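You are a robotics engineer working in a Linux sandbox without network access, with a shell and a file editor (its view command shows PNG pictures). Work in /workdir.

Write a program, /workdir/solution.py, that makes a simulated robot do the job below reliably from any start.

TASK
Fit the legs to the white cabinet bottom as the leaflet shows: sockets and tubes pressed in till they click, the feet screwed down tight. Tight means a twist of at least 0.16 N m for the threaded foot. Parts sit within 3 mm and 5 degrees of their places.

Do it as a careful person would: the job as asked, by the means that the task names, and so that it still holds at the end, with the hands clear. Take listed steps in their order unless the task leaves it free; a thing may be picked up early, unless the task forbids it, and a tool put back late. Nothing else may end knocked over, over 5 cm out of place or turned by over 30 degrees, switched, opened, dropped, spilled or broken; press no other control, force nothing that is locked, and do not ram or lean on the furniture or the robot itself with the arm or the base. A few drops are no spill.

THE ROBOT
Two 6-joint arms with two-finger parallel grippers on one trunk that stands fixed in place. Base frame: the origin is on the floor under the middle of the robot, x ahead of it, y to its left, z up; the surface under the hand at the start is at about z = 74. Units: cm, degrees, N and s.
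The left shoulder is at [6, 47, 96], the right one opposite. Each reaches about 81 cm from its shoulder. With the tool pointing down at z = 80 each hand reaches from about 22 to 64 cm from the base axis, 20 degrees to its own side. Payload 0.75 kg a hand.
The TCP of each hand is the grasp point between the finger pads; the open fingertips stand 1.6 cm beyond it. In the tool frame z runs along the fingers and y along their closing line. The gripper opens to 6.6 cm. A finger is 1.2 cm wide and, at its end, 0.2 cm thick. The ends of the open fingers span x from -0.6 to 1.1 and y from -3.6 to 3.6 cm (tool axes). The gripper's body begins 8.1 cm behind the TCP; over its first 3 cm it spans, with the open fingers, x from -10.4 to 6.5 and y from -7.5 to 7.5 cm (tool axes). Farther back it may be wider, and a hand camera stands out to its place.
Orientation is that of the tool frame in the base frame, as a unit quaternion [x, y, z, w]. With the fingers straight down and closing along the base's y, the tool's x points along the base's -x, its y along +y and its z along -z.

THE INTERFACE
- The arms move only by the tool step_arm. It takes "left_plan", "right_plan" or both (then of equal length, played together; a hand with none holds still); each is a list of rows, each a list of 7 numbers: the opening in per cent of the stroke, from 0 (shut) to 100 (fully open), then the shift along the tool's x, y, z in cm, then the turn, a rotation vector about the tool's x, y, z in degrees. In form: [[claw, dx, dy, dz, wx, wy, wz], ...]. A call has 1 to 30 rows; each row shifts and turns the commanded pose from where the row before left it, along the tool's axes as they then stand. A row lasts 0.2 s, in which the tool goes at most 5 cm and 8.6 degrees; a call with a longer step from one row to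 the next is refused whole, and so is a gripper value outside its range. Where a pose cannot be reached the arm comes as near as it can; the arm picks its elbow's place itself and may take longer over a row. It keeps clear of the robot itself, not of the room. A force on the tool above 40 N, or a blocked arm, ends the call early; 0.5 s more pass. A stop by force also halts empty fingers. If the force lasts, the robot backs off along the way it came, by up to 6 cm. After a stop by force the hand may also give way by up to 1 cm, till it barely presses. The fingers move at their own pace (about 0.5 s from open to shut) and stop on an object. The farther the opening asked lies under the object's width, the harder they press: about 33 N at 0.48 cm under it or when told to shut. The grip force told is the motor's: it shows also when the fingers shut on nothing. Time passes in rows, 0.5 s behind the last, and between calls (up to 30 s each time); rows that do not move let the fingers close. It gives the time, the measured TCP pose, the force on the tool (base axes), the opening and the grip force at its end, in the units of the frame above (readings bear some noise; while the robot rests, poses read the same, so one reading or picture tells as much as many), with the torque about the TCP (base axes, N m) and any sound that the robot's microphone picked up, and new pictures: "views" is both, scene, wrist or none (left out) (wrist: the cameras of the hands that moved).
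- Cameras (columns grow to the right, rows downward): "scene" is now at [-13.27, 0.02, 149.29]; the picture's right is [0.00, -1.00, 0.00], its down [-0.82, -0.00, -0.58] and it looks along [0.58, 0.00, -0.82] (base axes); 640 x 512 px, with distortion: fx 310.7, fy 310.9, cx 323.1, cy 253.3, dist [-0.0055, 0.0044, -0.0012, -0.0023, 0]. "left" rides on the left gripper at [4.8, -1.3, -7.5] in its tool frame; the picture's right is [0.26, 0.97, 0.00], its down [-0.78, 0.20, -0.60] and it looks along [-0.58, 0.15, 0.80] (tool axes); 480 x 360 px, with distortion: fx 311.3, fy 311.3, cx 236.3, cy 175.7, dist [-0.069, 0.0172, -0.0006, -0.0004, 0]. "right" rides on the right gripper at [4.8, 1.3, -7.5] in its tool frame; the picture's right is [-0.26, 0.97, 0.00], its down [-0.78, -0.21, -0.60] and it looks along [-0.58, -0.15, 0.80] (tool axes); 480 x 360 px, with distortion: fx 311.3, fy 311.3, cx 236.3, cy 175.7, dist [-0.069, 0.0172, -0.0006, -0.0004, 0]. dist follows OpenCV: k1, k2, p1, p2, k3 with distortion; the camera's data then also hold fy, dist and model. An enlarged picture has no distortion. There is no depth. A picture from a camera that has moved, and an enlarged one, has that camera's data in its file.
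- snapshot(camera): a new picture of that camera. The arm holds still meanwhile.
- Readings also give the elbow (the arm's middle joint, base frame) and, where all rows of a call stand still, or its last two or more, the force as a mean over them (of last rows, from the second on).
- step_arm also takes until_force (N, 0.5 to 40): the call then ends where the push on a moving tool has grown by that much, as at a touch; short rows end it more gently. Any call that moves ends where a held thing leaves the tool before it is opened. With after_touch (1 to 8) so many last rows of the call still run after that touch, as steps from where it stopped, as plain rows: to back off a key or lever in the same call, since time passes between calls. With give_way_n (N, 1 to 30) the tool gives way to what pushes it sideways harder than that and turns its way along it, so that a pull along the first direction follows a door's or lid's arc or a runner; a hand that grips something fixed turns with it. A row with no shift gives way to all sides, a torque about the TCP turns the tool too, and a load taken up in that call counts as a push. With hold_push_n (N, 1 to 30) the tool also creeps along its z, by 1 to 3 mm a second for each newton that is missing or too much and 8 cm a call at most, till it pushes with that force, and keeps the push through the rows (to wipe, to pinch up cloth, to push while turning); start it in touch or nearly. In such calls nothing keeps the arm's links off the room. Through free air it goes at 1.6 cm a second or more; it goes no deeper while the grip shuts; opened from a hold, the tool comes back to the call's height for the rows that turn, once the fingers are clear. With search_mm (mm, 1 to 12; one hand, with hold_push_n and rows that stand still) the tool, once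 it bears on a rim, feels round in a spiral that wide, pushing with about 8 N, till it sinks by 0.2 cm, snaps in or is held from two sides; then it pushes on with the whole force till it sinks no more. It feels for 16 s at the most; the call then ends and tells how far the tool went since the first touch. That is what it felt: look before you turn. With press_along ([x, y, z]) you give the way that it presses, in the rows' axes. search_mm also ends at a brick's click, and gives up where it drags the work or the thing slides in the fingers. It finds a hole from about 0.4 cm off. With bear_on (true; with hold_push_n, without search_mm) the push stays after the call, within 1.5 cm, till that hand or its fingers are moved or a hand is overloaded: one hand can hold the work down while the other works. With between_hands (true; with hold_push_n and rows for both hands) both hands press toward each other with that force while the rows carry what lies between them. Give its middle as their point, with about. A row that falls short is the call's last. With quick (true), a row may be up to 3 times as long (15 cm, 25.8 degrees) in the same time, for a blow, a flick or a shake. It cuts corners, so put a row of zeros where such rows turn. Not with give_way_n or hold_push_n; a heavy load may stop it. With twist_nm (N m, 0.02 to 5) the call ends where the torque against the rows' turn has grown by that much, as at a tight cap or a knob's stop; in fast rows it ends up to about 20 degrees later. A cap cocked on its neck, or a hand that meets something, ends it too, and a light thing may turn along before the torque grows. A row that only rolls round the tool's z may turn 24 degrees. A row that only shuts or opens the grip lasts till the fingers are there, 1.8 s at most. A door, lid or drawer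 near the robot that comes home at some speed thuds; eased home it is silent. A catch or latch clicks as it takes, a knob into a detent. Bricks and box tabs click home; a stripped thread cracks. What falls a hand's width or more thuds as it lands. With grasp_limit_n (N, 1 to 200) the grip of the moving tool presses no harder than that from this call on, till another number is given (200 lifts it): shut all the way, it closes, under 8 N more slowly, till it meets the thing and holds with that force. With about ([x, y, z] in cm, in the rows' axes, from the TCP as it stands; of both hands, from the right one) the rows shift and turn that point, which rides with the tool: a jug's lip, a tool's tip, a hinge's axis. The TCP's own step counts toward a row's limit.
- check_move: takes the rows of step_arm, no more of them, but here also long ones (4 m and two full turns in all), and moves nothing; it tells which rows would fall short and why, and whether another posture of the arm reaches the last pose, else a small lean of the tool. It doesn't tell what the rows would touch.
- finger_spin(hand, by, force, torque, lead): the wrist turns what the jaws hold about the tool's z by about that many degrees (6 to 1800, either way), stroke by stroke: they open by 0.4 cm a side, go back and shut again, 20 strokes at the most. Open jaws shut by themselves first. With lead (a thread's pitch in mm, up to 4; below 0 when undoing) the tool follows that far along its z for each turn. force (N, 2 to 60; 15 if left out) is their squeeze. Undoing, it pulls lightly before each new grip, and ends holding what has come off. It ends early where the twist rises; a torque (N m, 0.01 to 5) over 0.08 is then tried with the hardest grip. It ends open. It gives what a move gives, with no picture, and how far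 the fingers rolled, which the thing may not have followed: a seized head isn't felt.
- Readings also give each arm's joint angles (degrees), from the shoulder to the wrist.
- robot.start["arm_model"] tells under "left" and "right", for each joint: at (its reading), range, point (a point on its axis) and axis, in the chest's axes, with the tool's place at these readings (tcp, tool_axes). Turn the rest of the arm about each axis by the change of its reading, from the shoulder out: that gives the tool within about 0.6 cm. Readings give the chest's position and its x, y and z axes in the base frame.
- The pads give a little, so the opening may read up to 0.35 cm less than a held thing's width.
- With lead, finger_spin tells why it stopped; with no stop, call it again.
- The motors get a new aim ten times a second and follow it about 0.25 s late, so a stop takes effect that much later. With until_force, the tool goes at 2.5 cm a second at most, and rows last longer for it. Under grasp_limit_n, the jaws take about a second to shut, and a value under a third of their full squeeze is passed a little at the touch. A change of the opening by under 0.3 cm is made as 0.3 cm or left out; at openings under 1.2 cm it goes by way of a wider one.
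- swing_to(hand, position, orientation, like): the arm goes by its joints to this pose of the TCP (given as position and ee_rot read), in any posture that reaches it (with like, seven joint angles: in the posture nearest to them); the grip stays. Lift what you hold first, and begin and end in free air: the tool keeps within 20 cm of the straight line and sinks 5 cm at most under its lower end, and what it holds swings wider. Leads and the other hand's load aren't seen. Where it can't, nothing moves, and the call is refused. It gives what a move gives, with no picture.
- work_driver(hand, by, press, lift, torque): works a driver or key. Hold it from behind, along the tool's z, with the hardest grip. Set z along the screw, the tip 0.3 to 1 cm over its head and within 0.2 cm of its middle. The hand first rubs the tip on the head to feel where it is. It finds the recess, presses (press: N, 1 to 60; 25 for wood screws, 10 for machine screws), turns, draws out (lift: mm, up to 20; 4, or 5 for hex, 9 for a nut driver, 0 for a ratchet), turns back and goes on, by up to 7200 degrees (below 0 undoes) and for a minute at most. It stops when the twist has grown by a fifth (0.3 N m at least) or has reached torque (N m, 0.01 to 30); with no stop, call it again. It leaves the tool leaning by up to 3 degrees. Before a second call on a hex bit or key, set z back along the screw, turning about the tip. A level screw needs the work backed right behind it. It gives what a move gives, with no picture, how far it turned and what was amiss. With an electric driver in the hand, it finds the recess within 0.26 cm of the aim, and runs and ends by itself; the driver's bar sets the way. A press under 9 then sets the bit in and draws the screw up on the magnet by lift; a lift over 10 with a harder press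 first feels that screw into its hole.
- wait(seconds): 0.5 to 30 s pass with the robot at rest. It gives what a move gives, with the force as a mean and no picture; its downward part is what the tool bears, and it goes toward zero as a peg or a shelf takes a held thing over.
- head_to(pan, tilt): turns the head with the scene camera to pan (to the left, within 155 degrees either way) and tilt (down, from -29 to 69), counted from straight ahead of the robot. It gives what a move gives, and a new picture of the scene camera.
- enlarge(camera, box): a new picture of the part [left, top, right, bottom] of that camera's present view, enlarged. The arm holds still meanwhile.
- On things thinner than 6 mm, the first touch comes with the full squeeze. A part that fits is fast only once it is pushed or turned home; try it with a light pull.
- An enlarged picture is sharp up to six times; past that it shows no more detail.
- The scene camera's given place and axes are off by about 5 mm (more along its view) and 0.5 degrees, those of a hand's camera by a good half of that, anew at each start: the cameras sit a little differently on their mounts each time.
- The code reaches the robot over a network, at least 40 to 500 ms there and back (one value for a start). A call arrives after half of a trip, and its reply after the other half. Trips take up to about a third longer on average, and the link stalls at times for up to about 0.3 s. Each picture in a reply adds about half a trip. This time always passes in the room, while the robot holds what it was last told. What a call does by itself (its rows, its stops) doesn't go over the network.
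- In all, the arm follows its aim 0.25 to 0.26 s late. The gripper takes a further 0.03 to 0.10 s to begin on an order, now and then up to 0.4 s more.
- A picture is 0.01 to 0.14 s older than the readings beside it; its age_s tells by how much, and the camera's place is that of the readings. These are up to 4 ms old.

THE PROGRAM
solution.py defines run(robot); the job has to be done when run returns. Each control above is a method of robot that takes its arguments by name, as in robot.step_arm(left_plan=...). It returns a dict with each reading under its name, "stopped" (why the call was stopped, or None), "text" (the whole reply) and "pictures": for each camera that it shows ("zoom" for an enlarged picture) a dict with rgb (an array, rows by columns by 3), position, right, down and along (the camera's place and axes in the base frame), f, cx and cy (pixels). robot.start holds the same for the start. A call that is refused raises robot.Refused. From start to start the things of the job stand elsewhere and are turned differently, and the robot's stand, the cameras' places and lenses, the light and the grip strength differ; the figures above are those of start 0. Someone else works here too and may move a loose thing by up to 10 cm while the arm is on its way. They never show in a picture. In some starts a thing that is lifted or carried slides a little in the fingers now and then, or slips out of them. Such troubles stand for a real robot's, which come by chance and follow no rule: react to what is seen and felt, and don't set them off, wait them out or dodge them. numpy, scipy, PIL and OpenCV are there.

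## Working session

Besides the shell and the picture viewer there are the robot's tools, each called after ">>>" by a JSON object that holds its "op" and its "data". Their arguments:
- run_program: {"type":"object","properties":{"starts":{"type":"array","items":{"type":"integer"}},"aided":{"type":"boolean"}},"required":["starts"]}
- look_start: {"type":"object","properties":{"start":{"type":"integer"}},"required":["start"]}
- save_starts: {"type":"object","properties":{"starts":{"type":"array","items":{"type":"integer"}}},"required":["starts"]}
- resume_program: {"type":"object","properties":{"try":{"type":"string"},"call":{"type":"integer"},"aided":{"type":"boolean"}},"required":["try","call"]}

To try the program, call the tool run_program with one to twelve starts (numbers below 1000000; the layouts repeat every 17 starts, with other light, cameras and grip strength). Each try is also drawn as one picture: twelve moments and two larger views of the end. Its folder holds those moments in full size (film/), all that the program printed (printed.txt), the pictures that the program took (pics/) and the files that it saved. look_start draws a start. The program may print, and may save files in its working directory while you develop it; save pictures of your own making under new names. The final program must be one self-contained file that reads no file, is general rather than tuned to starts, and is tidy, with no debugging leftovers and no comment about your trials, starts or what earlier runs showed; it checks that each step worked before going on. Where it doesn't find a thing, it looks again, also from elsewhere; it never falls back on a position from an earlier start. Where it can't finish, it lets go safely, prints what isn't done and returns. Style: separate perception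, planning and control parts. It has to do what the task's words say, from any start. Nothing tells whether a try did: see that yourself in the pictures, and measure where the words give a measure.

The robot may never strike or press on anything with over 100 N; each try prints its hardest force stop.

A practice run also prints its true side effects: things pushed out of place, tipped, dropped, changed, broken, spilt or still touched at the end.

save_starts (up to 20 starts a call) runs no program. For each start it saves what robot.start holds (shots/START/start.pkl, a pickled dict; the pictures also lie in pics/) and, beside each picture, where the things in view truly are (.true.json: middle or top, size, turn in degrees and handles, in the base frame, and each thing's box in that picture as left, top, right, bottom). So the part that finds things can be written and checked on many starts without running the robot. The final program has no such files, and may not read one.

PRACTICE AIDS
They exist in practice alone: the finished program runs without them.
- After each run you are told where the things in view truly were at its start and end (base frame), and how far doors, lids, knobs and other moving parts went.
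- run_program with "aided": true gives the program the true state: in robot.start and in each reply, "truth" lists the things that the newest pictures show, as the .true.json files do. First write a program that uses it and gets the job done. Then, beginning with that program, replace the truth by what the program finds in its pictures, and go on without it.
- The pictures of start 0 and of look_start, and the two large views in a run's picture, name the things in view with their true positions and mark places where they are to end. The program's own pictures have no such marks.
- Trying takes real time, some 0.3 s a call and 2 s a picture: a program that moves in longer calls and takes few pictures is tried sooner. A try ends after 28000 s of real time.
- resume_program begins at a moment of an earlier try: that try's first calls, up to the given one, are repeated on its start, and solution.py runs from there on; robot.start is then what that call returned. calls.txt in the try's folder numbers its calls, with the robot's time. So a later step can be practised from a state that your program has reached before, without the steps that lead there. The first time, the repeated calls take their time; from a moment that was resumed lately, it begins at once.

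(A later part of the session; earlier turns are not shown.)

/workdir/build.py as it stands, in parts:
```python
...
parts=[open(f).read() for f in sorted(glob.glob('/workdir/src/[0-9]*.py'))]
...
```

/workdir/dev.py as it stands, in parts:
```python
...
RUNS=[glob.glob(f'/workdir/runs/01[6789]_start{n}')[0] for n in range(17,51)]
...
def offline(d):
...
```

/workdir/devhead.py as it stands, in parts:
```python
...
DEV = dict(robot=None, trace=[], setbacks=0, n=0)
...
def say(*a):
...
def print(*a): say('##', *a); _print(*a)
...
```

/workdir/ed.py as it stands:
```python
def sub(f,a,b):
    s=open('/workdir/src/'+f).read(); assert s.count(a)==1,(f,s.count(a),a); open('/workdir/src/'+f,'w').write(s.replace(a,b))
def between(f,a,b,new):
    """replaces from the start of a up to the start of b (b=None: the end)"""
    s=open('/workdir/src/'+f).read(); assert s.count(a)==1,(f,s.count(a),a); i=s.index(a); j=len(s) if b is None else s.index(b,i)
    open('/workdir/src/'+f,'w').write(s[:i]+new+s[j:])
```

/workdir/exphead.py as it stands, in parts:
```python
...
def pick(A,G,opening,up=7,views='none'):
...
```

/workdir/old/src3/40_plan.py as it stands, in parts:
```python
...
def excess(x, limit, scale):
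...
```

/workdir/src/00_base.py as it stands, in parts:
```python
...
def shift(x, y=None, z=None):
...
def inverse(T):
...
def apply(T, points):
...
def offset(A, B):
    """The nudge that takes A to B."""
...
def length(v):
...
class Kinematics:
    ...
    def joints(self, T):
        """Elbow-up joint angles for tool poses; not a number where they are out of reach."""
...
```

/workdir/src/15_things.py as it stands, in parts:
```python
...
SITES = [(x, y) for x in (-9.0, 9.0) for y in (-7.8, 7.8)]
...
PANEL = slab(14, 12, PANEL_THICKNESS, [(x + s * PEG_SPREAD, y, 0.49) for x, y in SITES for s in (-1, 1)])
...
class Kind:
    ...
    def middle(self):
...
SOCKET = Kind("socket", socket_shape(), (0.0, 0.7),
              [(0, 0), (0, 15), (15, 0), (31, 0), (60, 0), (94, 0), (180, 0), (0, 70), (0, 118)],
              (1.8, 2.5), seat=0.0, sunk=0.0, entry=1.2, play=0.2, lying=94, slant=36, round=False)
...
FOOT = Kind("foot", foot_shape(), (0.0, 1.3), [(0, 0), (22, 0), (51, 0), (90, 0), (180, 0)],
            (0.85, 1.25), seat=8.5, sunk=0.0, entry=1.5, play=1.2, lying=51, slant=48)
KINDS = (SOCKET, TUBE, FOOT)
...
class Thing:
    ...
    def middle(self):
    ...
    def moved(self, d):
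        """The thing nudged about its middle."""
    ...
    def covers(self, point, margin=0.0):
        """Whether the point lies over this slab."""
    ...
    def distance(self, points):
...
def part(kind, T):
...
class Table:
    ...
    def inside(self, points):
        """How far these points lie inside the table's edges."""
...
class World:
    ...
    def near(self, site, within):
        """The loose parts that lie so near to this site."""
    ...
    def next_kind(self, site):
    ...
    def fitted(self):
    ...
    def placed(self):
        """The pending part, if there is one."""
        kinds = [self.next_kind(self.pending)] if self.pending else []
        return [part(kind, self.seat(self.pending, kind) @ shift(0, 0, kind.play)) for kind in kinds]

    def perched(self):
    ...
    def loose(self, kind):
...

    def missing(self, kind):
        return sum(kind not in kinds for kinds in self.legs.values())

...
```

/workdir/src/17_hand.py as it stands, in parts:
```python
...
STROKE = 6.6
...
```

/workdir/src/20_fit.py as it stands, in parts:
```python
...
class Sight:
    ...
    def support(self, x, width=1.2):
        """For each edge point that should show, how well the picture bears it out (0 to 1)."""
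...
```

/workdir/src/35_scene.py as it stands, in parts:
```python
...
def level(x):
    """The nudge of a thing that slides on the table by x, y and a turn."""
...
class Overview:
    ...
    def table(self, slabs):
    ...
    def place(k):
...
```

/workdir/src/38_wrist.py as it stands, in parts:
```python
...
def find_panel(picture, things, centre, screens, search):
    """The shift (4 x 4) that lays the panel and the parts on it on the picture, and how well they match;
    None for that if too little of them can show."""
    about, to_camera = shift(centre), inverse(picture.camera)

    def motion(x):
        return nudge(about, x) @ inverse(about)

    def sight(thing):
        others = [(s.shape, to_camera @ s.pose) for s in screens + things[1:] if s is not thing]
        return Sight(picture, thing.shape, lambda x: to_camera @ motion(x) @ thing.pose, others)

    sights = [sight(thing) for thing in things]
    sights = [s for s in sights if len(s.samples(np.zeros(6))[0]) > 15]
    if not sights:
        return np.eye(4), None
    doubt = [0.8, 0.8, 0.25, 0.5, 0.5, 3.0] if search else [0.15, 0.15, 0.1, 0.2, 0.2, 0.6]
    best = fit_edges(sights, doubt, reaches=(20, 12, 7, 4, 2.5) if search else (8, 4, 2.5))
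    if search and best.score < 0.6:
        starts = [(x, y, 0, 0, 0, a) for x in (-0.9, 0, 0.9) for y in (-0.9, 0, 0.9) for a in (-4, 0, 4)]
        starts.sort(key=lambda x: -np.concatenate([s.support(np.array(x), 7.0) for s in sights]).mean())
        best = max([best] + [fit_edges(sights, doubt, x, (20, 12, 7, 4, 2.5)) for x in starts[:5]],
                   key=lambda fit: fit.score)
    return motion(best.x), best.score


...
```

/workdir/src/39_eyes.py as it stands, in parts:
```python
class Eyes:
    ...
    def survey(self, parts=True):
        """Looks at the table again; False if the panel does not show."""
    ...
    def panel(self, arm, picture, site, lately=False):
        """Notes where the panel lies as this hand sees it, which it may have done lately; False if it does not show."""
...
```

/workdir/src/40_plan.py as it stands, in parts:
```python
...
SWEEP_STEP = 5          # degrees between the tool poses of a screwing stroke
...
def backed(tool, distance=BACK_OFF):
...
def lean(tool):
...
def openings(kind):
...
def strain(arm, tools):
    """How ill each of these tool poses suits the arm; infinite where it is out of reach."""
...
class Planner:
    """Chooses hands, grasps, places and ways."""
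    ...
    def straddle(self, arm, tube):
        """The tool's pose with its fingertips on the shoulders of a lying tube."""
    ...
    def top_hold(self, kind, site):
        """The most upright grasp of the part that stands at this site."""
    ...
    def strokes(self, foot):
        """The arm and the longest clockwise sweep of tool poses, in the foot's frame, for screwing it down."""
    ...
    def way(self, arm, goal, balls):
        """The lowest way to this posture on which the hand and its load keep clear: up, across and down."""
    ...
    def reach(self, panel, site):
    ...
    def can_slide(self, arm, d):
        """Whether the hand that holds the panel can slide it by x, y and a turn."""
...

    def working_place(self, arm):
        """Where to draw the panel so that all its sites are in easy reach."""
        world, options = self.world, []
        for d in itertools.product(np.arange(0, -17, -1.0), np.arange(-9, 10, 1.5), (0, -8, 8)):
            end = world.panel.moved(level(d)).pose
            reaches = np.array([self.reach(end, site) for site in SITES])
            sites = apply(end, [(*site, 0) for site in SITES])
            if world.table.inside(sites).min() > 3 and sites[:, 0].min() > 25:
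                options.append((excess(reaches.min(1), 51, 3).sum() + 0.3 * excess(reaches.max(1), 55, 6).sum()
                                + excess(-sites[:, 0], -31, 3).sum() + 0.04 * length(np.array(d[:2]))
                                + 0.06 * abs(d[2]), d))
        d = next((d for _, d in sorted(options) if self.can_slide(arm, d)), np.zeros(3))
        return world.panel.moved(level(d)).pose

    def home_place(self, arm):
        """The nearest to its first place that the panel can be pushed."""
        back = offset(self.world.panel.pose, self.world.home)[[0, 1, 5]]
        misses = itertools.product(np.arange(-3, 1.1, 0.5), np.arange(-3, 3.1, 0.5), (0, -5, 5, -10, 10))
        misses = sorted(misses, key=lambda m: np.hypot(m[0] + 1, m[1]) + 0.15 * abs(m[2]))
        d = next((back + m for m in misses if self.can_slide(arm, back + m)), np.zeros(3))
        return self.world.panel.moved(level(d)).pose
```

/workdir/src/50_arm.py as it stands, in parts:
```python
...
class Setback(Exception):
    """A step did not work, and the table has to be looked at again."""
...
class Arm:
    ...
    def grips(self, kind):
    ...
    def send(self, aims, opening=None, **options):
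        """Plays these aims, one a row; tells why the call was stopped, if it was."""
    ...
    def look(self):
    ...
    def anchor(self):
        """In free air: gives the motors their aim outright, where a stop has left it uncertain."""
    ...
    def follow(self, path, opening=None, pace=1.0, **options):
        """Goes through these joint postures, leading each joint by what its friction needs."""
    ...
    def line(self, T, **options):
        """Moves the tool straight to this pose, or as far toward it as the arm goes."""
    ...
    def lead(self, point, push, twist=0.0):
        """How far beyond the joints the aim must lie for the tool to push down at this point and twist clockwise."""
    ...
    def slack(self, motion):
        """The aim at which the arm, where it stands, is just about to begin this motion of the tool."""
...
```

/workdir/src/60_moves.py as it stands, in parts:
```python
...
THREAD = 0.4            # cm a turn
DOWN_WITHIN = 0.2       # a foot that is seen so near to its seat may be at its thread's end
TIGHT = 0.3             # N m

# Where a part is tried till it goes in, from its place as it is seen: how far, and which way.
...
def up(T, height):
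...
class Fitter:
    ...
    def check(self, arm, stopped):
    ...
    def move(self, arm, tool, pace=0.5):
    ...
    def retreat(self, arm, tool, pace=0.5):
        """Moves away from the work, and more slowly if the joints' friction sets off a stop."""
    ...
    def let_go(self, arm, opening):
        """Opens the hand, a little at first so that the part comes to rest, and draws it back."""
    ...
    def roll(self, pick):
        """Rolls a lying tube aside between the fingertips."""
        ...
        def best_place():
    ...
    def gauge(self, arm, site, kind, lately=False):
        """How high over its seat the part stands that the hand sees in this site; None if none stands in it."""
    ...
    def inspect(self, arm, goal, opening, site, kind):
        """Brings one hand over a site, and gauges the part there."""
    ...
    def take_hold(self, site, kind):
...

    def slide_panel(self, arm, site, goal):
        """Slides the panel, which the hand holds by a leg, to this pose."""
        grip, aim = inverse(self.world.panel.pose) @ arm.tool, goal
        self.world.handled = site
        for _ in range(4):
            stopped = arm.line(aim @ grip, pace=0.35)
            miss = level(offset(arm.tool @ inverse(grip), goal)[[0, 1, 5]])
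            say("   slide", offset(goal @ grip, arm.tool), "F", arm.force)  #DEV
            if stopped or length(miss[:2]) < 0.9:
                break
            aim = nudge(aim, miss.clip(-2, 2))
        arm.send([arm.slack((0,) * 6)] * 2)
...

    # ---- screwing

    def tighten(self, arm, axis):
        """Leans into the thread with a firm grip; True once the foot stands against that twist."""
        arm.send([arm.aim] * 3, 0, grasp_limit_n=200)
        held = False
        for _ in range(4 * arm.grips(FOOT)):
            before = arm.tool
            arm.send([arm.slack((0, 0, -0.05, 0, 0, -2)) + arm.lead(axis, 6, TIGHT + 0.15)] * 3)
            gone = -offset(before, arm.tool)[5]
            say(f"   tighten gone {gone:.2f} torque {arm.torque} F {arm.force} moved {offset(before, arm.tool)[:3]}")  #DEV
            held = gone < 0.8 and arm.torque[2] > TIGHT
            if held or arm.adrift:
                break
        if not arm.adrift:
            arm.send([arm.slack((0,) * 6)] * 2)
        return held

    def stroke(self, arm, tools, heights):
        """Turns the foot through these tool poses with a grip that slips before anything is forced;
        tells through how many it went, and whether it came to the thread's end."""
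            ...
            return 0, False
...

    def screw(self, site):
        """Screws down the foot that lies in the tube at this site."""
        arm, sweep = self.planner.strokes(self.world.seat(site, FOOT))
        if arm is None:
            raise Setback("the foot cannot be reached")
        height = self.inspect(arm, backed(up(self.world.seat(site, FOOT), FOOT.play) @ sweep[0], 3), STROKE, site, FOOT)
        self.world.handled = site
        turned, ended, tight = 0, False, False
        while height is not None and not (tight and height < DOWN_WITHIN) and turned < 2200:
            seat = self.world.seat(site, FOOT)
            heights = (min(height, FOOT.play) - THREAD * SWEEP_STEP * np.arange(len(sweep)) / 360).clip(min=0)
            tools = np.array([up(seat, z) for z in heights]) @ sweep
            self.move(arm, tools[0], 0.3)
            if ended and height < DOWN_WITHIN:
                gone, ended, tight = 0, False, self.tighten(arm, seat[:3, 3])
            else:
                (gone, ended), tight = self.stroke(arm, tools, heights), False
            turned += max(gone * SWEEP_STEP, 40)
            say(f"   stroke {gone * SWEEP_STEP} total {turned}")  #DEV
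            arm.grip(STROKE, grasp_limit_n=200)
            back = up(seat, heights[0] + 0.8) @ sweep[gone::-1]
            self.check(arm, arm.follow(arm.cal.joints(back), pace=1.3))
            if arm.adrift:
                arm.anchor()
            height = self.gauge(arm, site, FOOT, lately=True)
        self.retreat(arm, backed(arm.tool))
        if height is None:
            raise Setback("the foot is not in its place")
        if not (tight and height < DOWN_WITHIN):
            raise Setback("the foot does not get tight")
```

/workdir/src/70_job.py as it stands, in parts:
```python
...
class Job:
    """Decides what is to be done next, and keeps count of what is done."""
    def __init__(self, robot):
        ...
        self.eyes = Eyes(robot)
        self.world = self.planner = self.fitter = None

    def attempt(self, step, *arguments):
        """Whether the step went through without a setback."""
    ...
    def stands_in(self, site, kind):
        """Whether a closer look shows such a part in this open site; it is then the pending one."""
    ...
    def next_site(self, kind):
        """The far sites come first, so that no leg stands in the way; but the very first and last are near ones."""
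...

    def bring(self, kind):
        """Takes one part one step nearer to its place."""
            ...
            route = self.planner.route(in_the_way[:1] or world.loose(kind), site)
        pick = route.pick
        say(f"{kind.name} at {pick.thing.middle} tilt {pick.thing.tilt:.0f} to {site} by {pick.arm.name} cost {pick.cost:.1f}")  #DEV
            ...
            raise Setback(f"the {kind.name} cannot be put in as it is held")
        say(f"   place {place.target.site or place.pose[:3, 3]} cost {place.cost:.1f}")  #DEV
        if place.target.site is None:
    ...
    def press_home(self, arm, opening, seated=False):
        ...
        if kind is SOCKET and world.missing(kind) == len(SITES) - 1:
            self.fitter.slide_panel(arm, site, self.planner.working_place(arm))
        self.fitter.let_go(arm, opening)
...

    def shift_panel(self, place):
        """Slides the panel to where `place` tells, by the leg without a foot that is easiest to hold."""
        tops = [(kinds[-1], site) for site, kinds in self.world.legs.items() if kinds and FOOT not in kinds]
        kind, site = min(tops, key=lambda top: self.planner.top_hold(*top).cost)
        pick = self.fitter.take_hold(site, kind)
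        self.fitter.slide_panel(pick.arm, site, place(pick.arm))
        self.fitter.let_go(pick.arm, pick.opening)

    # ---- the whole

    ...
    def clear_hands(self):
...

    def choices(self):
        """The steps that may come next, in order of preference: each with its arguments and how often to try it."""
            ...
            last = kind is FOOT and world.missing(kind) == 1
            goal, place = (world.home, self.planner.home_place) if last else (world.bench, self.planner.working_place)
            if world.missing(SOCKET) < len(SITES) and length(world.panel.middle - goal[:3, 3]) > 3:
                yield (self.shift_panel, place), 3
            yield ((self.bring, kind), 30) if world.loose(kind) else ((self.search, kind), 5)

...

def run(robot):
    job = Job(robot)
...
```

```bash
cd /workdir && python3 - <<'E'
from ed import *
sub('15_things.py','''        """The pending part, if there is one."""
        kinds = [self.next_kind(self.pending)] if self.pending else []
        return [part(kind, self.seat(self.pending, kind) @ shift(0, 0, kind.play)) for kind in kinds]
''','''        """The pending part, if there is one, as high and as low as it may stand."""
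        kinds = [self.next_kind(self.pending)] if self.pending else []
        return [part(k, self.seat(self.pending, k) @ shift(0, 0, z)) for k in kinds for z in (0, k.play)]
''')
sub('15_things.py','''    def missing(self, kind):''','''    def hemmed(self, kind):
        """The loose parts that lie so near to the panel, or to its home, that its legs may come to bar the way."""
        panels = (self.panel, Thing(PANEL, self.home))
        return [p for p in self.loose(kind) if min(panel.distance(p.middle) for panel in panels) < 6]

    def missing(self, kind):''')
between('40_plan.py','    def working_place(self','    def home_place(self','''    def working_place(self, arm, pressing=None):
        """Where to slide the panel so that its sites are in easy reach and there is room round the loose parts,
        above all round those of the pressing kind."""
        world, options = self.world, []
        beside = [p for p in world.parts if not world.panel.covers(p.middle)]
        middles = np.reshape([p.middle for p in beside], (-1, 3))
        weights = np.array([6 if p.kind is pressing else 1 for p in beside])
        for d in itertools.product(np.arange(6, -17, -1.0), np.arange(-9, 10, 1.5), (0, -8, 8)):
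            end = world.panel.moved(level(d))
            reaches = np.array([self.reach(end.pose, site) for site in SITES])
            sites = apply(end.pose, [(*site, 0) for site in SITES])
            if world.table.inside(sites).min() > 3 and sites[:, 0].min() > 25:
                options.append((excess(reaches.min(1), 51, 3).sum() + 0.3 * excess(reaches.max(1), 55, 6).sum()
                                + excess(-sites[:, 0], -31, 3).sum() + weights @ excess(-end.distance(middles), -6.5, 3)
                                + 0.08 * length(np.array(d[:2])) + 0.1 * abs(d[2]), d))
        d = next((d for _, d in sorted(options) if self.can_slide(arm, d)), np.zeros(3))
        return world.panel.moved(level(d)).pose

''')
between('60_moves.py','    def slide_panel(self','    # ---- screwing','''    def slide_panel(self, arm, site, place):
        """Slides the panel, which the hand holds by a leg, to where `place` tells. The leg can turn in the grip,
        so the hand looks at the panel after each pass."""
        world = self.world
        world.handled = site
        for _ in range(4):
            grip, goal = inverse(world.panel.pose) @ arm.tool, place(arm)
            if length(apply(goal, PANEL.corners) - world.panel.corners).max() < 1.6:
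                break
            say("   goal", offset(world.panel.pose, goal))  #DEV
            stopped = arm.line(goal @ grip, pace=0.35)
            say("   slide", offset(goal @ grip, arm.tool), "F", arm.force)  #DEV
            arm.send([arm.slack((0,) * 6)] * 2)
            world.panel = world.panel.moved(level(offset(world.panel.pose, arm.tool @ inverse(grip))[[0, 1, 5]]))
            if stopped or not self.eyes.panel(arm, arm.look(), site):
                break
        world.bench = world.panel.pose

''')
between('60_moves.py','    def tighten(self','    def stroke(self','''    def tighten(self, arm, axis):
        """Leans into the thread with a firm grip; True once the foot stands against a twist that makes it tight."""
        arm.send([arm.aim] * 3, 0, grasp_limit_n=200)
        held, felt = False, [0.0]
        for twist in (0.25, 0.35, 0.45, 0.45) * arm.grips(FOOT):
            before = arm.tool
            arm.send([arm.slack((0, 0, -0.05, 0, 0, -2)) + arm.lead(axis, 6, twist)] * 3)
            gone = -offset(before, arm.tool)[5]
            say(f"   tighten gone {gone:.2f} torque {arm.torque} F {arm.force} moved {offset(before, arm.tool)[:3]}")  #DEV
            felt.append(arm.torque[2])
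            held = felt[-1] > TIGHT and (gone < 0.8 or felt[-2] > TIGHT)
            if held or arm.adrift or (len(felt) > 2 and max(felt) < RUNNING):
                break
        if not arm.adrift:
            arm.send([arm.slack((0,) * 6)] * 2)
        return held

''')
sub('60_moves.py','''TIGHT = 0.3             # N m
''','''RUNNING = 0.16          # N m: the most that the wrist reads while a foot turns freely
TIGHT = RUNNING + 0.17
''')
between('60_moves.py','    def screw(self',None,'''    def screw(self, site):
        """Screws down the foot that lies in the tube at this site, and sees after each stroke how far it has come."""
        arm, sweep = self.planner.strokes(self.world.seat(site, FOOT))
        if arm is None:
            raise Setback("the foot cannot be reached")
        over = [backed(up(self.world.seat(site, FOOT), FOOT.play) @ sweep[0], d) for d in (3, 2, 1, 0)]
        goal = next((tool for tool in over if np.isfinite(strain(arm, tool))), over[-1])
        height = self.inspect(arm, goal, STROKE, site, FOOT)
        self.world.handled = site
        turned, ended = 0, False
        while height is not None and turned < 2200:
            seat = self.world.seat(site, FOOT)
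            heights = (min(height, FOOT.play) - THREAD * SWEEP_STEP * np.arange(len(sweep)) / 360).clip(min=0)
            tools = np.array([up(seat, z) for z in heights]) @ sweep
            self.move(arm, tools[0], 0.3)
            if not (ended and height < DOWN_WITHIN):
                gone, ended = self.stroke(arm, tools, heights)
            elif self.tighten(arm, seat[:3, 3]):
                return self.let_go(arm, STROKE)
            else:
                gone, ended = 0, False
            turned += max(gone * SWEEP_STEP, 40)
            say(f"   stroke {gone * SWEEP_STEP} total {turned}")  #DEV
            arm.grip(STROKE, grasp_limit_n=200)
            back = up(seat, heights[0] + 0.8) @ sweep[gone::-1]
            self.check(arm, arm.follow(arm.cal.joints(back), pace=1.3))
            if arm.adrift:
                arm.anchor()
            height = self.gauge(arm, site, FOOT, lately=True)
        self.retreat(arm, backed(arm.tool))
        raise Setback("the foot is not in its place" if height is None else "the foot does not get tight")
''')
sub('38_wrist.py','''        starts.sort(key=lambda x: -np.concatenate([s.support(np.array(x), 7.0) for s in sights]).mean())
''','''        supports = {x: np.concatenate([s.support(np.array(x), 7.0) for s in sights]) for x in starts}
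        starts.sort(key=lambda x: -supports[x].sum() / (len(supports[x]) + 10))
''')
sub('70_job.py','self.planner.working_place(arm))','self.planner.working_place)')
sub('70_job.py','''        self.fitter.slide_panel(pick.arm, site, place(pick.arm))
''','''        self.fitter.slide_panel(pick.arm, site, lambda arm: place(arm, *arguments))
''')
sub('70_job.py','''    def shift_panel(self, place):
        """Slides the panel to where `place` tells, by the leg without a foot that is easiest to hold."""
''','''    def shift_panel(self, place, *arguments):
        """Slides the panel to where `place` tells, by the leg without a foot that is easiest to hold."""
        self.stuck = 0
''')
between('70_job.py','    def bring(self','        pick = route.pick','''    def next_route(self, kind, site):
        """What lies on the site comes first, then what the legs may come to hem in, then what is easiest."""
        world, planner = self.world, self.planner
        in_the_way = world.near(site, 5.5)[:1]
        if in_the_way:
            return planner.route(in_the_way, site if in_the_way[0].kind is kind else None)
        if kind is not SOCKET and world.hemmed(kind):
            route = planner.route(world.hemmed(kind), site)
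            if route.pick.cost < 45:
                return route
        return planner.route(world.loose(kind), site)

    def bring(self, kind):
        """Takes one part one step nearer to its place."""
        world, fitter = self.world, self.fitter
        site = self.next_site(kind)
        if any(p.kind is kind and p.tilt < 10 for p in world.near(site, 1.5)):
            if self.stands_in(site, kind) or not world.loose(kind):
                return
            self.clear_hands()
        self.stuck += 1
        route = self.next_route(kind, site)
''')
sub('70_job.py','''        say(f"   place {place.target.site''','''        self.stuck = 0
        say(f"   place {place.target.site''')
sub('70_job.py','''        self.world = self.planner = self.fitter = None
''','''        self.world = self.planner = self.fitter = None
        self.stuck = 0      # how often running no part could be picked up and brought
''')
sub('70_job.py','''            if world.missing(SOCKET) < len(SITES) and length(world.panel.middle - goal[:3, 3]) > 3:
                yield (self.shift_panel, place), 3
''','''            if world.fitted() and self.stuck > 1:
                yield (self.shift_panel, self.planner.working_place, kind), 3
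            if world.fitted() and length(world.panel.middle - goal[:3, 3]) > 3:
                yield (self.shift_panel, place), 4
''')
E
cat src/70_job.py | sed -n 45,125p
```

```text
            self.eyes.calibrate(arm)
        self.fitter.park(arm)
        self.eyes.survey()
        say(arm.name, "cal", arm.cal.x)  #DEV
        if any(length(a.middle - b.middle) > 0.3 for a, b in zip(before, self.world.slabs)):
            raise Setback(f"things were moved while the {arm.name} hand looked round")
        if len(arm.cal.views) < 6:
            raise Setback(f"the {arm.name} hand saw too little")

    # ---- bringing parts

    def stands_in(self, site, kind):
        """Whether a closer look shows such a part in this open site; it is then the pending one."""
        if self.fitter.look_into(site, kind):
            self.world.pending = site
        return self.world.pending is not None

    def search(self, kind):
        """Looks for a part that the scene camera does not show: in the open sites, then all over the table."""
        world = self.world
        if any(self.stands_in(site, kind) or world.loose(kind) for site in world.open_sites(kind)):
            return
        self.eyes.doubted.clear()
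        for arm in self.arms:
            self.clear_hands()
            for q in self.planner.patrol(arm):
                self.fitter.travel(arm, q, STROKE)
                self.eyes.scan(arm)
                if world.loose(kind):
                    self.clear_hands()
                    return self.bring(kind)
        raise Setback(f"no loose {kind.name} is seen")

    def next_site(self, kind):
        """The far sites come first, so that no leg stands in the way; but the very first and last are near ones."""
        world, sites = self.world, self.world.open_sites(kind)
        if kind is SOCKET and len(sites) == len(SITES):
            return min(sites, key=lambda site: self.planner.route(world.loose(kind), site).pick.cost
                       + self.planner.reach(world.panel.pose, site).min() / 5)
        if kind is FOOT and len(sites) > 1:
            sites.remove(min(sites, key=lambda site: self.planner.reach(world.home, site).min()))
        return max(sites, key=lambda site: self.planner.reach(world.panel.pose, site).min())

    def next_route(self, kind, site):
        """What lies on the site comes first, then what the legs may come to hem in, then what is easiest."""
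        world, planner = self.world, self.planner
        in_the_way = world.near(site, 5.5)[:1]
        if in_the_way:
            return planner.route(in_the_way, site if in_the_way[0].kind is kind else None)
        if kind is not SOCKET and world.hemmed(kind):
            route = planner.route(world.hemmed(kind), site)
            if route.pick.cost < 45:
                return route
        return planner.route(world.loose(kind), site)

    def bring(self, kind):
        """Takes one part one step nearer to its place."""
        world, fitter = self.world, self.fitter
        site = self.next_site(kind)
        if any(p.kind is kind and p.tilt < 10 for p in world.near(site, 1.5)):
            if self.stands_in(site, kind) or not world.loose(kind):
                return
            self.clear_hands()
        self.stuck += 1
        route = self.next_route(kind, site)
        pick = route.pick
        say(f"{kind.name} at {pick.thing.middle} tilt {pick.thing.tilt:.0f} to {site} by {pick.arm.name} cost {pick.cost:.1f}")  #DEV
        if not np.isfinite(pick.cost):
            raise Setback(f"no {kind.name} can be brought to its place")
        arm = fitter.pick_up(route)
        place = self.planner.best_place(arm, arm.load.kind, arm.load.pose, route.targets)
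        if place.target and place.target.site:
            place = fitter.sight_site(arm, place.target)
        if not np.isfinite(place.cost):
            raise Setback(f"the {kind.name} cannot be put in as it is held")
        self.stuck = 0
        say(f"   place {place.target.site or place.pose[:3, 3]} cost {place.cost:.1f}")  #DEV
        if place.target.site is None:
            return fitter.put_down(arm, place)
        for hand in self.arms:
            hand.clicked = False
```

```bash
cd /workdir && python3 - <<'E'
from ed import *
sub('70_job.py','''        self.stuck = 0      # how often running no part could be picked up and brought
''','')
sub('70_job.py','''        self.stuck += 1
''','')
sub('70_job.py','''        self.stuck = 0
        say(''','''        say(''')
between('70_job.py','    def shift_panel(self','    # ---- the whole','''    def handles(self):
        """The parts by which the panel can be held, each with its site."""
        return [(kinds[-1], site) for site, kinds in self.world.legs.items()
                if kinds and FOOT not in kinds and site != self.world.pending]

    def shift_panel(self, place, *arguments):
        """Slides the panel to where `place` tells."""
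        kind, site = min(self.handles(), key=lambda handle: self.planner.top_hold(*handle).cost)
        pick = self.fitter.take_hold(site, kind)
        self.fitter.slide_panel(pick.arm, site, lambda arm: place(arm, *arguments))
        self.fitter.let_go(pick.arm, pick.opening)

''')
between('70_job.py','    def choices(self','def run(robot)','''    def choices(self, stuck):
        """The steps that may come next, in order of preference: each with its arguments and how often to try it."""
        world, planner = self.world, self.planner
        if any(arm.popped for arm in self.arms):
            yield (self.review,), 4
        kind = next((kind for kind in KINDS if world.missing(kind)), None)
        last = kind is FOOT and world.missing(kind) == 1
        if self.handles() and stuck and not last:
            yield (self.shift_panel, planner.working_place, kind), 3
        if self.handles() and length(world.panel.middle - (world.home if last else world.bench)[:3, 3]) > 3:
            yield (self.shift_panel, planner.home_place if last else planner.working_place), 4
        if world.pending:
            yield (self.fasten, world.next_kind(world.pending)), 12
        elif kind:
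            yield ((self.bring, kind), 30) if world.loose(kind) else ((self.search, kind), 5)

    def work(self):
        """Takes step after step, with a new look at the table after each, till nothing is left to try."""
        tried, setbacks = Counter(), 0
        while step := next((step for step, most in self.choices(setbacks > 2) if tried[step] < most), None):
            tried[step] += 1
            setbacks = 0 if self.attempt(*step) else setbacks + 1
            self.clear_hands()
            self.eyes.survey()


''')
E
cat > t2.py <<'E'
from dev import *
for d in [RUNS[int(a)] for a in sys.argv[1:]]:
    W,arms=offline(d); PL=Planner(W,arms); t0=time.time(); out=[]
    J=Job.__new__(Job); J.world,J.planner=W,PL
    W.parts=[p for k in KINDS for p in W.loose(k)[:4]]
    for kind in KINDS:
        for n in range(4):
            s=''
            if kind is FOOT and n==3:
                k,site=min(J.handles(),key=lambda h:PL.top_hold(*h).cost); pk=PL.top_hold(k,site); pk.arm.q=pk.arm.cal.joints(pk.tool)
                W.panel=Thing(PANEL,PL.home_place(pk.arm)); s+=f"home{offset(W.home,W.panel.pose)[[0,1,5]].round()}"
            for hop in range(6):
                site=J.next_site(kind); R=J.next_route(kind,site); pk=R.pick; cands=W.loose(kind)
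                if not np.isfinite(pk.cost):
                    s+='FAIL'+str([(c.middle.round(1).tolist(),int(c.tilt)) for c in cands])+str(PL.reach(W.panel.pose,site).round()); W.legs[site].append(kind); W.parts.remove(cands[0]); break
                pk.arm.q=pk.arm.cal.joints(pk.tool)
                if pk.roll.any(): s+=f'R{length(pk.roll):.1f}'+('!' if PL.straddle(pk.arm,pk.thing) is None else '')
                W.parts.remove(pk.thing)
                pl=PL.best_place(pk.arm,kind,inverse(pk.grasp),R.targets); T=pl.pose
                s+=f"{pk.arm.name[0]}{pk.cost:.0f}"+('n' if pk.opening<openings(kind)[0] else '')
                if pl.target.site:
                    W.legs[site].append(kind)
                    if kind is SOCKET and n==0:
                        P0=W.panel.pose; pk.arm.q=pk.arm.cal.joints(T@pk.grasp); t1=time.time(); W.panel=Thing(PANEL,PL.working_place(pk.arm)); s+=f" drag{offset(P0,W.panel.pose)[[0,1,5]].round()} {[int(PL.reach(W.panel.pose,s).min()) for s in SITES]} {time.time()-t1:.0f}s"
                    if kind is FOOT:
                        a,sw=PL.strokes(W.seat(site,FOOT)); s+=f"[{5*len(sw)},{lean(sw[0]):.0f}]"
                    break
                W.parts.append(part(kind,T)); s+='L' if W.parts[-1].tilt>5 else 'U'
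            else: s+='LOOP'; W.legs[site].append(kind); W.parts.remove(cands[0])
            out.append(s)
    print(int(d[-2:])%17,round(time.time()-t0),' '.join(out),flush=True)
E
python3 build.py dev 10; python3 -c "import solution"; (python3 t2.py 17 18 19 20 21 22 23 24 25 > o1.txt 2>&1 &  python3 t2.py 26 27 28 29 30 31 32 33 > o2.txt 2>&1; wait); cat o1.txt o2.txt | cut -c1-330
```

```text
0 5 l0 drag[-10.   0.   0.] [56, 46, 57, 47] 0s l0 l7Ur0 l3 r25Ll12Ul0 r0 l0 l2 r8Ul1[310,0] r0[310,0] r4[310,0] home[-1.  0.  0.]r2[310,0]
1 8 l0 drag[-9.  0.  8.] [52, 39, 56, 49] 0s l0 l7Ur0 l8 R1.2l17nUr22Ll11UR0.8r22nUl0 l23Lr12Ur0 l0 l4 r2[305,0] r2[310,0] r2[310,0] home[-1.  0.  0.]r2[310,0]
2 9 l0 drag[-10.   4.   0.] [60, 50, 49, 36] 0s l1 l0 l1 l24Ll12 r28nLr12Ul0 r8Ul0 r8Ul0 r10[115,8] r1[305,0] r10Ul2[310,0] home[-1.  0.  0.]r51Ll16Ul2[310,0]
3 6 l0 drag[-6.  0.  0.] [46, 43, 57, 54] 0s l6 l1 l8Ur0 r0 l0 R1.7l24nUl0 R1.2r28nLr13Ul0 r5[310,0] r7[310,0] r2[310,0] home[-1.  0.  0.]r4[310,0]
4 5 l0 drag[-9.  0.  0.] [52, 40, 57, 48] 0s l0 r2 l8 r18nUl0 R1.0r26nLr12Ur0 l11 R1.8l19nUr0 r9[305,0] r2[310,0] r2[310,0] home[-1.  0.  0.]r2[310,0]
5 5 l1 drag[-10.   0.   0.] [60, 49, 62, 50] 0s l2 l9Ur1 l9Ur0 R0.5r28nUl2 r1 l2 l16Ur0 r10Ul2[110,16] r1[140,16] r3[305,0] home[-1.  0.  0.]r2[310,0]
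6 6 l2 drag[-6. -3.  8.] [66, 58, 53, 43] 0s l16Ur6 l14Ur1 l18Ur0 r4 l9Ur2 r24nLr12 R1.2l26nLr12 r4[55,25] r3[185,8] r2[300,0] home[-1.  0.  0.]r2[305,0]
7 6 r1 drag[-9. -2.  8.] [47, 34, 58, 48] 0s l1 l1 l7Ur0 R0.5l21nUR1.0r23nUr0 l0 l7Ur0 R1.0r18Ur0 r5[310,0] r1[305,0] r2[310,0] home[-1.  0.  0.]r10[310,0]
8 5 l0 drag[-10.   0.   0.] [53, 44, 53, 44] 0s l7 l0 l1 l22Lr12Ur0 r4 r20nUr0 R1.5l21Ul0 r1[310,0] r10[300,0] r0[310,0] home[-1.  0.  0.]r6[310,0]
9 6 l0 drag[-10.   4.   0.] [49, 39, 57, 48] 0s l0 l7Ur0 l6 R1.5l27Ll13Ul0 r0 l0 R0.5r25nUr0 r2[310,0] r2[310,0] r2[310,0] home[-1.  0.  0.]r5[310,0]
10 10 l0 drag[-8. -2. -8.] [52, 46, 65, 57] 0s l8 l0 l1 r23Lr14 l31nLl13Ul0 R1.2l27nLr12Ur0 r42nLl12Ul0 r6[80,25] r8Ul1[310,0] r2[310,0] home[-1.  0. -0.]r7[310,0]
11 6 l0 drag[-10.   0.   0.] [54, 44, 53, 43] 0s r3 l1 l2 l4 l0 R2.0r27Ll14Ul0 R1.5r29nLr14Ul0 r4[310,0] r19Ul0[300,0] r1[310,0] home[-1.  0.  0.]r6[310,0]
12 7 l1 drag[-9.  0.  0.] [50, 38, 62, 53] 0s l3 l7Ur0 l11Ur0 l26nLr12 l1 R2.0r15Ur0 r18Ur0 r10[100,16] r0[305,0] r2[310,0] home[-1.  0.  0.]r13Lr4[310,0]
13 4 l0 drag[-8. -2.  8.] [60, 52, 46, 36] 0s l1 l0 l1 l14Ul0 r0 l0 r5 r2[115,8] r0[305,0] r11Ul1[300,0] home[-1.  0.  0.]r15[310,0]
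14 5 l0 drag[0. 0. 0.] [58, 46, 63, 52] 0s l3 l8Ur0 l8 l18nUr19nUl2 r0 l0 R1.5l28nLl13 r9[80,16] r1[310,0] r1[310,0] home[-1.  0.  0.]r2[310,0]
15 9 l1 drag[-10.   0.   0.] [51, 39, 62, 53] 0s l5 l8Ur0 r26Ur0 r24Lr12 l36nLr12Ur0 r0 R1.0l29Ll14 r2[85,16] r0[310,0] r2[310,0] home[-1.  0.  0.]r3[310,0]
16 4 l0 drag[-13.   0.   0.] [53, 59, 40, 50] 0s l4 l5 l9Ul0 R1.2r26nLr12Ur0 l0 r0 R1.7l17Ul0 r1[135,8] r9[310,0] r2[310,0] home[-1.  0.  0.]r14[310,0]
```

```bash
cd /workdir && wc -l src/* solution.py && cat build.py
```

```text
   164 src/00_base.py
   118 src/10_shape.py
   216 src/15_things.py
    50 src/17_hand.py
   187 src/20_fit.py
    43 src/30_calib.py
   172 src/35_scene.py
   119 src/36_parts.py
   135 src/38_wrist.py
   157 src/39_eyes.py
   408 src/40_plan.py
   151 src/50_arm.py
   363 src/60_moves.py
   239 src/70_job.py
  2586 solution.py
  5108 total
"""python3 build.py            : the plain solution.py from src/
python3 build.py dev N [files] : with logging, giving up after N setbacks"""
import glob,sys
parts=[open(f).read() for f in sorted(glob.glob('/workdir/src/[0-9]*.py'))]
text='\n\n\n'.join(p.strip('\n') for p in parts)+'\n'
if len(sys.argv)>1:
    text+=f'\nMAX_SETBACKS={sys.argv[2]}\n'+open('/workdir/devlog.py').read()+'\n'+''.join(open(f).read()+'\n' for f in sys.argv[3:])+open('/workdir/devhead.py').read()
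else:
    text=''.join(l for l in text.splitlines(True) if not l.rstrip().endswith('#DEV'))
open('/workdir/solution.py','w').write(text)
```

```bash
cd /workdir && cat src/70_job*
```

```text
# ======================================================================================
# Control: the job
# ======================================================================================


class Job:
    """Decides what is to be done next, and keeps count of what is done."""

    def __init__(self, robot):
        self.robot = robot
        self.arms = [Arm(robot, name) for name in ("left", "right")]
        self.eyes = Eyes(robot)
        self.world = self.planner = self.fitter = None

    def attempt(self, step, *arguments):
        """Whether the step went through without a setback."""
        try:
            step(*arguments)
        except (Setback, self.robot.Refused) as why:
            print(why)
            setback()  #DEV
            return False
        return True

    # ---- getting ready

    def prepare(self):
        """Finds the things and calibrates the arms; False if that does not work."""
        for arm in self.arms:
            arm.follow([PARKED], pace=1.3)
            arm.anchor()
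        self.world = self.eyes.first_look()
        if self.world is None:
            return False
        self.planner = Planner(self.world, self.arms)
        self.fitter = Fitter(self.eyes, self.planner)
        return all(any(self.attempt(self.calibrate, arm) for _ in range(4)) for arm in self.arms)

    def calibrate(self, arm):
        before = self.world.slabs
        arm.cal.forget()
        for q in self.planner.viewpoints(arm, 9):
            self.fitter.travel(arm, q)
            self.eyes.calibrate(arm)
        self.fitter.park(arm)
        self.eyes.survey()
        say(arm.name, "cal", arm.cal.x)  #DEV
        if any(length(a.middle - b.middle) > 0.3 for a, b in zip(before, self.world.slabs)):
            raise Setback(f"things were moved while the {arm.name} hand looked round")
        if len(arm.cal.views) < 6:
            raise Setback(f"the {arm.name} hand saw too little")

    # ---- bringing parts

    def stands_in(self, site, kind):
        """Whether a closer look shows such a part in this open site; it is then the pending one."""
        if self.fitter.look_into(site, kind):
            self.world.pending = site
        return self.world.pending is not None

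    def search(self, kind):
        """Looks for a part that the scene camera does not show: in the open sites, then all over the table."""
        world = self.world
        if any(self.stands_in(site, kind) or world.loose(kind) for site in world.open_sites(kind)):
            return
        self.eyes.doubted.clear()
        for arm in self.arms:
            self.clear_hands()
            for q in self.planner.patrol(arm):
                self.fitter.travel(arm, q, STROKE)
                self.eyes.scan(arm)
                if world.loose(kind):
                    self.clear_hands()
                    return self.bring(kind)
        raise Setback(f"no loose {kind.name} is seen")

    def next_site(self, kind):
        """The far sites come first, so that no leg stands in the way; but the very first and last are near ones."""
        world, sites = self.world, self.world.open_sites(kind)
        if kind is SOCKET and len(sites) == len(SITES):
            return min(sites, key=lambda site: self.planner.route(world.loose(kind), site).pick.cost
                       + self.planner.reach(world.panel.pose, site).min() / 5)
        if kind is FOOT and len(sites) > 1:
            sites.remove(min(sites, key=lambda site: self.planner.reach(world.home, site).min()))
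        return max(sites, key=lambda site: self.planner.reach(world.panel.pose, site).min())

    def next_route(self, kind, site):
        """What lies on the site comes first, then what the legs may come to hem in, then what is easiest."""
        world, planner = self.world, self.planner
        in_the_way = world.near(site, 5.5)[:1]
        if in_the_way:
            return planner.route(in_the_way, site if in_the_way[0].kind is kind else None)
        if kind is not SOCKET and world.hemmed(kind):
            route = planner.route(world.hemmed(kind), site)
            if route.pick.cost < 45:
                return route
        return planner.route(world.loose(kind), site)

    def bring(self, kind):
        """Takes one part one step nearer to its place."""
        world, fitter = self.world, self.fitter
        site = self.next_site(kind)
        if any(p.kind is kind and p.tilt < 10 for p in world.near(site, 1.5)):
            if self.stands_in(site, kind) or not world.loose(kind):
                return
            self.clear_hands()
        route = self.next_route(kind, site)
        pick = route.pick
        say(f"{kind.name} at {pick.thing.middle} tilt {pick.thing.tilt:.0f} to {site} by {pick.arm.name} cost {pick.cost:.1f}")  #DEV
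        if not np.isfinite(pick.cost):
            raise Setback(f"no {kind.name} can be brought to its place")
        arm = fitter.pick_up(route)
        place = self.planner.best_place(arm, arm.load.kind, arm.load.pose, route.targets)
        if place.target and place.target.site:
            place = fitter.sight_site(arm, place.target)
        if not np.isfinite(place.cost):
            raise Setback(f"the {kind.name} cannot be put in as it is held")
        say(f"   place {place.target.site or place.pose[:3, 3]} cost {place.cost:.1f}")  #DEV
        if place.target.site is None:
            return fitter.put_down(arm, place)
        for hand in self.arms:
            hand.clicked = False
        fitter.insert(arm, place)
        world.pending, arm.load = site, None
        slanted = lean(arm.tool) > max(25, lean(self.planner.top_hold(kind, site).tool) + 10)
        if kind is FOOT or (slanted and not arm.clicked):
            fitter.let_go(arm, place.opening)
            self.fasten(kind)
        else:
            self.press_home(arm, place.opening)

    # ---- making them fast

    def note_fast(self):
        world = self.world
        kind = world.next_kind(world.pending)
        world.legs[world.pending].append(kind)
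        world.pending = None
        print(f"{kind.name} {len(SITES) - world.missing(kind)} is fast")

    def press_home(self, arm, opening, seated=False):
        """Presses the pending part in. One that is seen to be seated and stands a full push needs no new click."""
        world, site = self.world, self.world.pending
        kind, tool = world.next_kind(site), arm.tool
        hardest = self.fitter.press(arm, site)
        if not (arm.clicked or (seated and hardest > 32)):
            self.planner.failed.append(tool)
            self.fitter.let_go(arm, opening)
            raise Setback(f"the {kind.name} did not click")
        self.note_fast()
        if kind is SOCKET and world.missing(kind) == len(SITES) - 1:
            self.fitter.slide_panel(arm, site, self.planner.working_place)
        self.fitter.let_go(arm, opening)
        picture = arm.look(); self.eyes.panel(arm, picture, site), self.eyes.height(arm, picture, site, kind)  #DEV

    def fasten(self, kind):
        """Makes the pending part fast."""
        site = self.world.pending
        if kind is FOOT:
            self.fitter.screw(site)
            self.note_fast()
        else:
            pick = self.fitter.take_hold(site, kind)
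            height = pick.thing.pose[2, 3] - self.world.seat(site, kind)[2, 3]
            self.press_home(pick.arm, pick.opening, seated=height < 0.1)

    def review(self):
        """After something was heard to come off: strikes out the parts that are no longer in their places."""
        self.world.pending = None
        for site, kinds in self.world.legs.items():
            while kinds and not self.fitter.look_into(site, kinds[-1]):
                print(f"a {kinds.pop().name} has come off")
        for arm in self.arms:
            arm.popped = False

    def handles(self):
        """The parts by which the panel can be held, each with its site."""
        return [(kinds[-1], site) for site, kinds in self.world.legs.items()
                if kinds and FOOT not in kinds and site != self.world.pending]

    def shift_panel(self, place, *arguments):
        """Slides the panel to where `place` tells."""
        kind, site = min(self.handles(), key=lambda handle: self.planner.top_hold(*handle).cost)
        pick = self.fitter.take_hold(site, kind)
        self.fitter.slide_panel(pick.arm, site, lambda arm: place(arm, *arguments))
        self.fitter.let_go(pick.arm, pick.opening)

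    # ---- the whole

    def clear_hand(self, arm):
        """Sets down what the hand holds, and takes it away from the table."""
        if arm.load:
            kind = arm.load.kind
            stages = self.planner.stages(kind, [], False) + self.planner.stages(kind, [], True)
            place = self.planner.best_place(arm, kind, arm.load.pose, stages)
            if place.target:
                self.fitter.put_down(arm, place)
        if arm.opening == 0 and arm.gap > 1:
            self.fitter.let_go(arm, min(arm.gap + 1.5, STROKE))
        self.fitter.park(arm)

    def clear_hands(self):
        for arm in self.arms:
            any(self.attempt(self.clear_hand, arm) for _ in range(3))

    def choices(self, stuck):
        """The steps that may come next, in order of preference: each with its arguments and how often to try it."""
        world, planner = self.world, self.planner
        if any(arm.popped for arm in self.arms):
            yield (self.review,), 4
        kind = next((kind for kind in KINDS if world.missing(kind)), None)
        last = kind is FOOT and world.missing(kind) == 1
        if self.handles() and stuck and not last:
            yield (self.shift_panel, planner.working_place, kind), 3
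        if self.handles() and length(world.panel.middle - (world.home if last else world.bench)[:3, 3]) > 3:
            yield (self.shift_panel, planner.home_place if last else planner.working_place), 4
        if world.pending:
            yield (self.fasten, world.next_kind(world.pending)), 12
        elif kind:
            yield ((self.bring, kind), 30) if world.loose(kind) else ((self.search, kind), 5)

    def work(self):
        """Takes step after step, with a new look at the table after each, till nothing is left to try."""
        tried, setbacks = Counter(), 0
        while step := next((step for step, most in self.choices(setbacks > 2) if tried[step] < most), None):
            tried[step] += 1
            setbacks = 0 if self.attempt(*step) else setbacks + 1
            self.clear_hands()
            self.eyes.survey()


def run(robot):
    job = Job(robot)
    if not job.prepare():
        print("not done: no part is fitted, since the cabinet bottom could not be made out")
        return
    job.work()
    missing = [f"{job.world.missing(kind)} x {kind.name}" for kind in KINDS if job.world.missing(kind)]
    print("not done: " + ", ".join(missing) if missing else "all four legs are fitted")
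```

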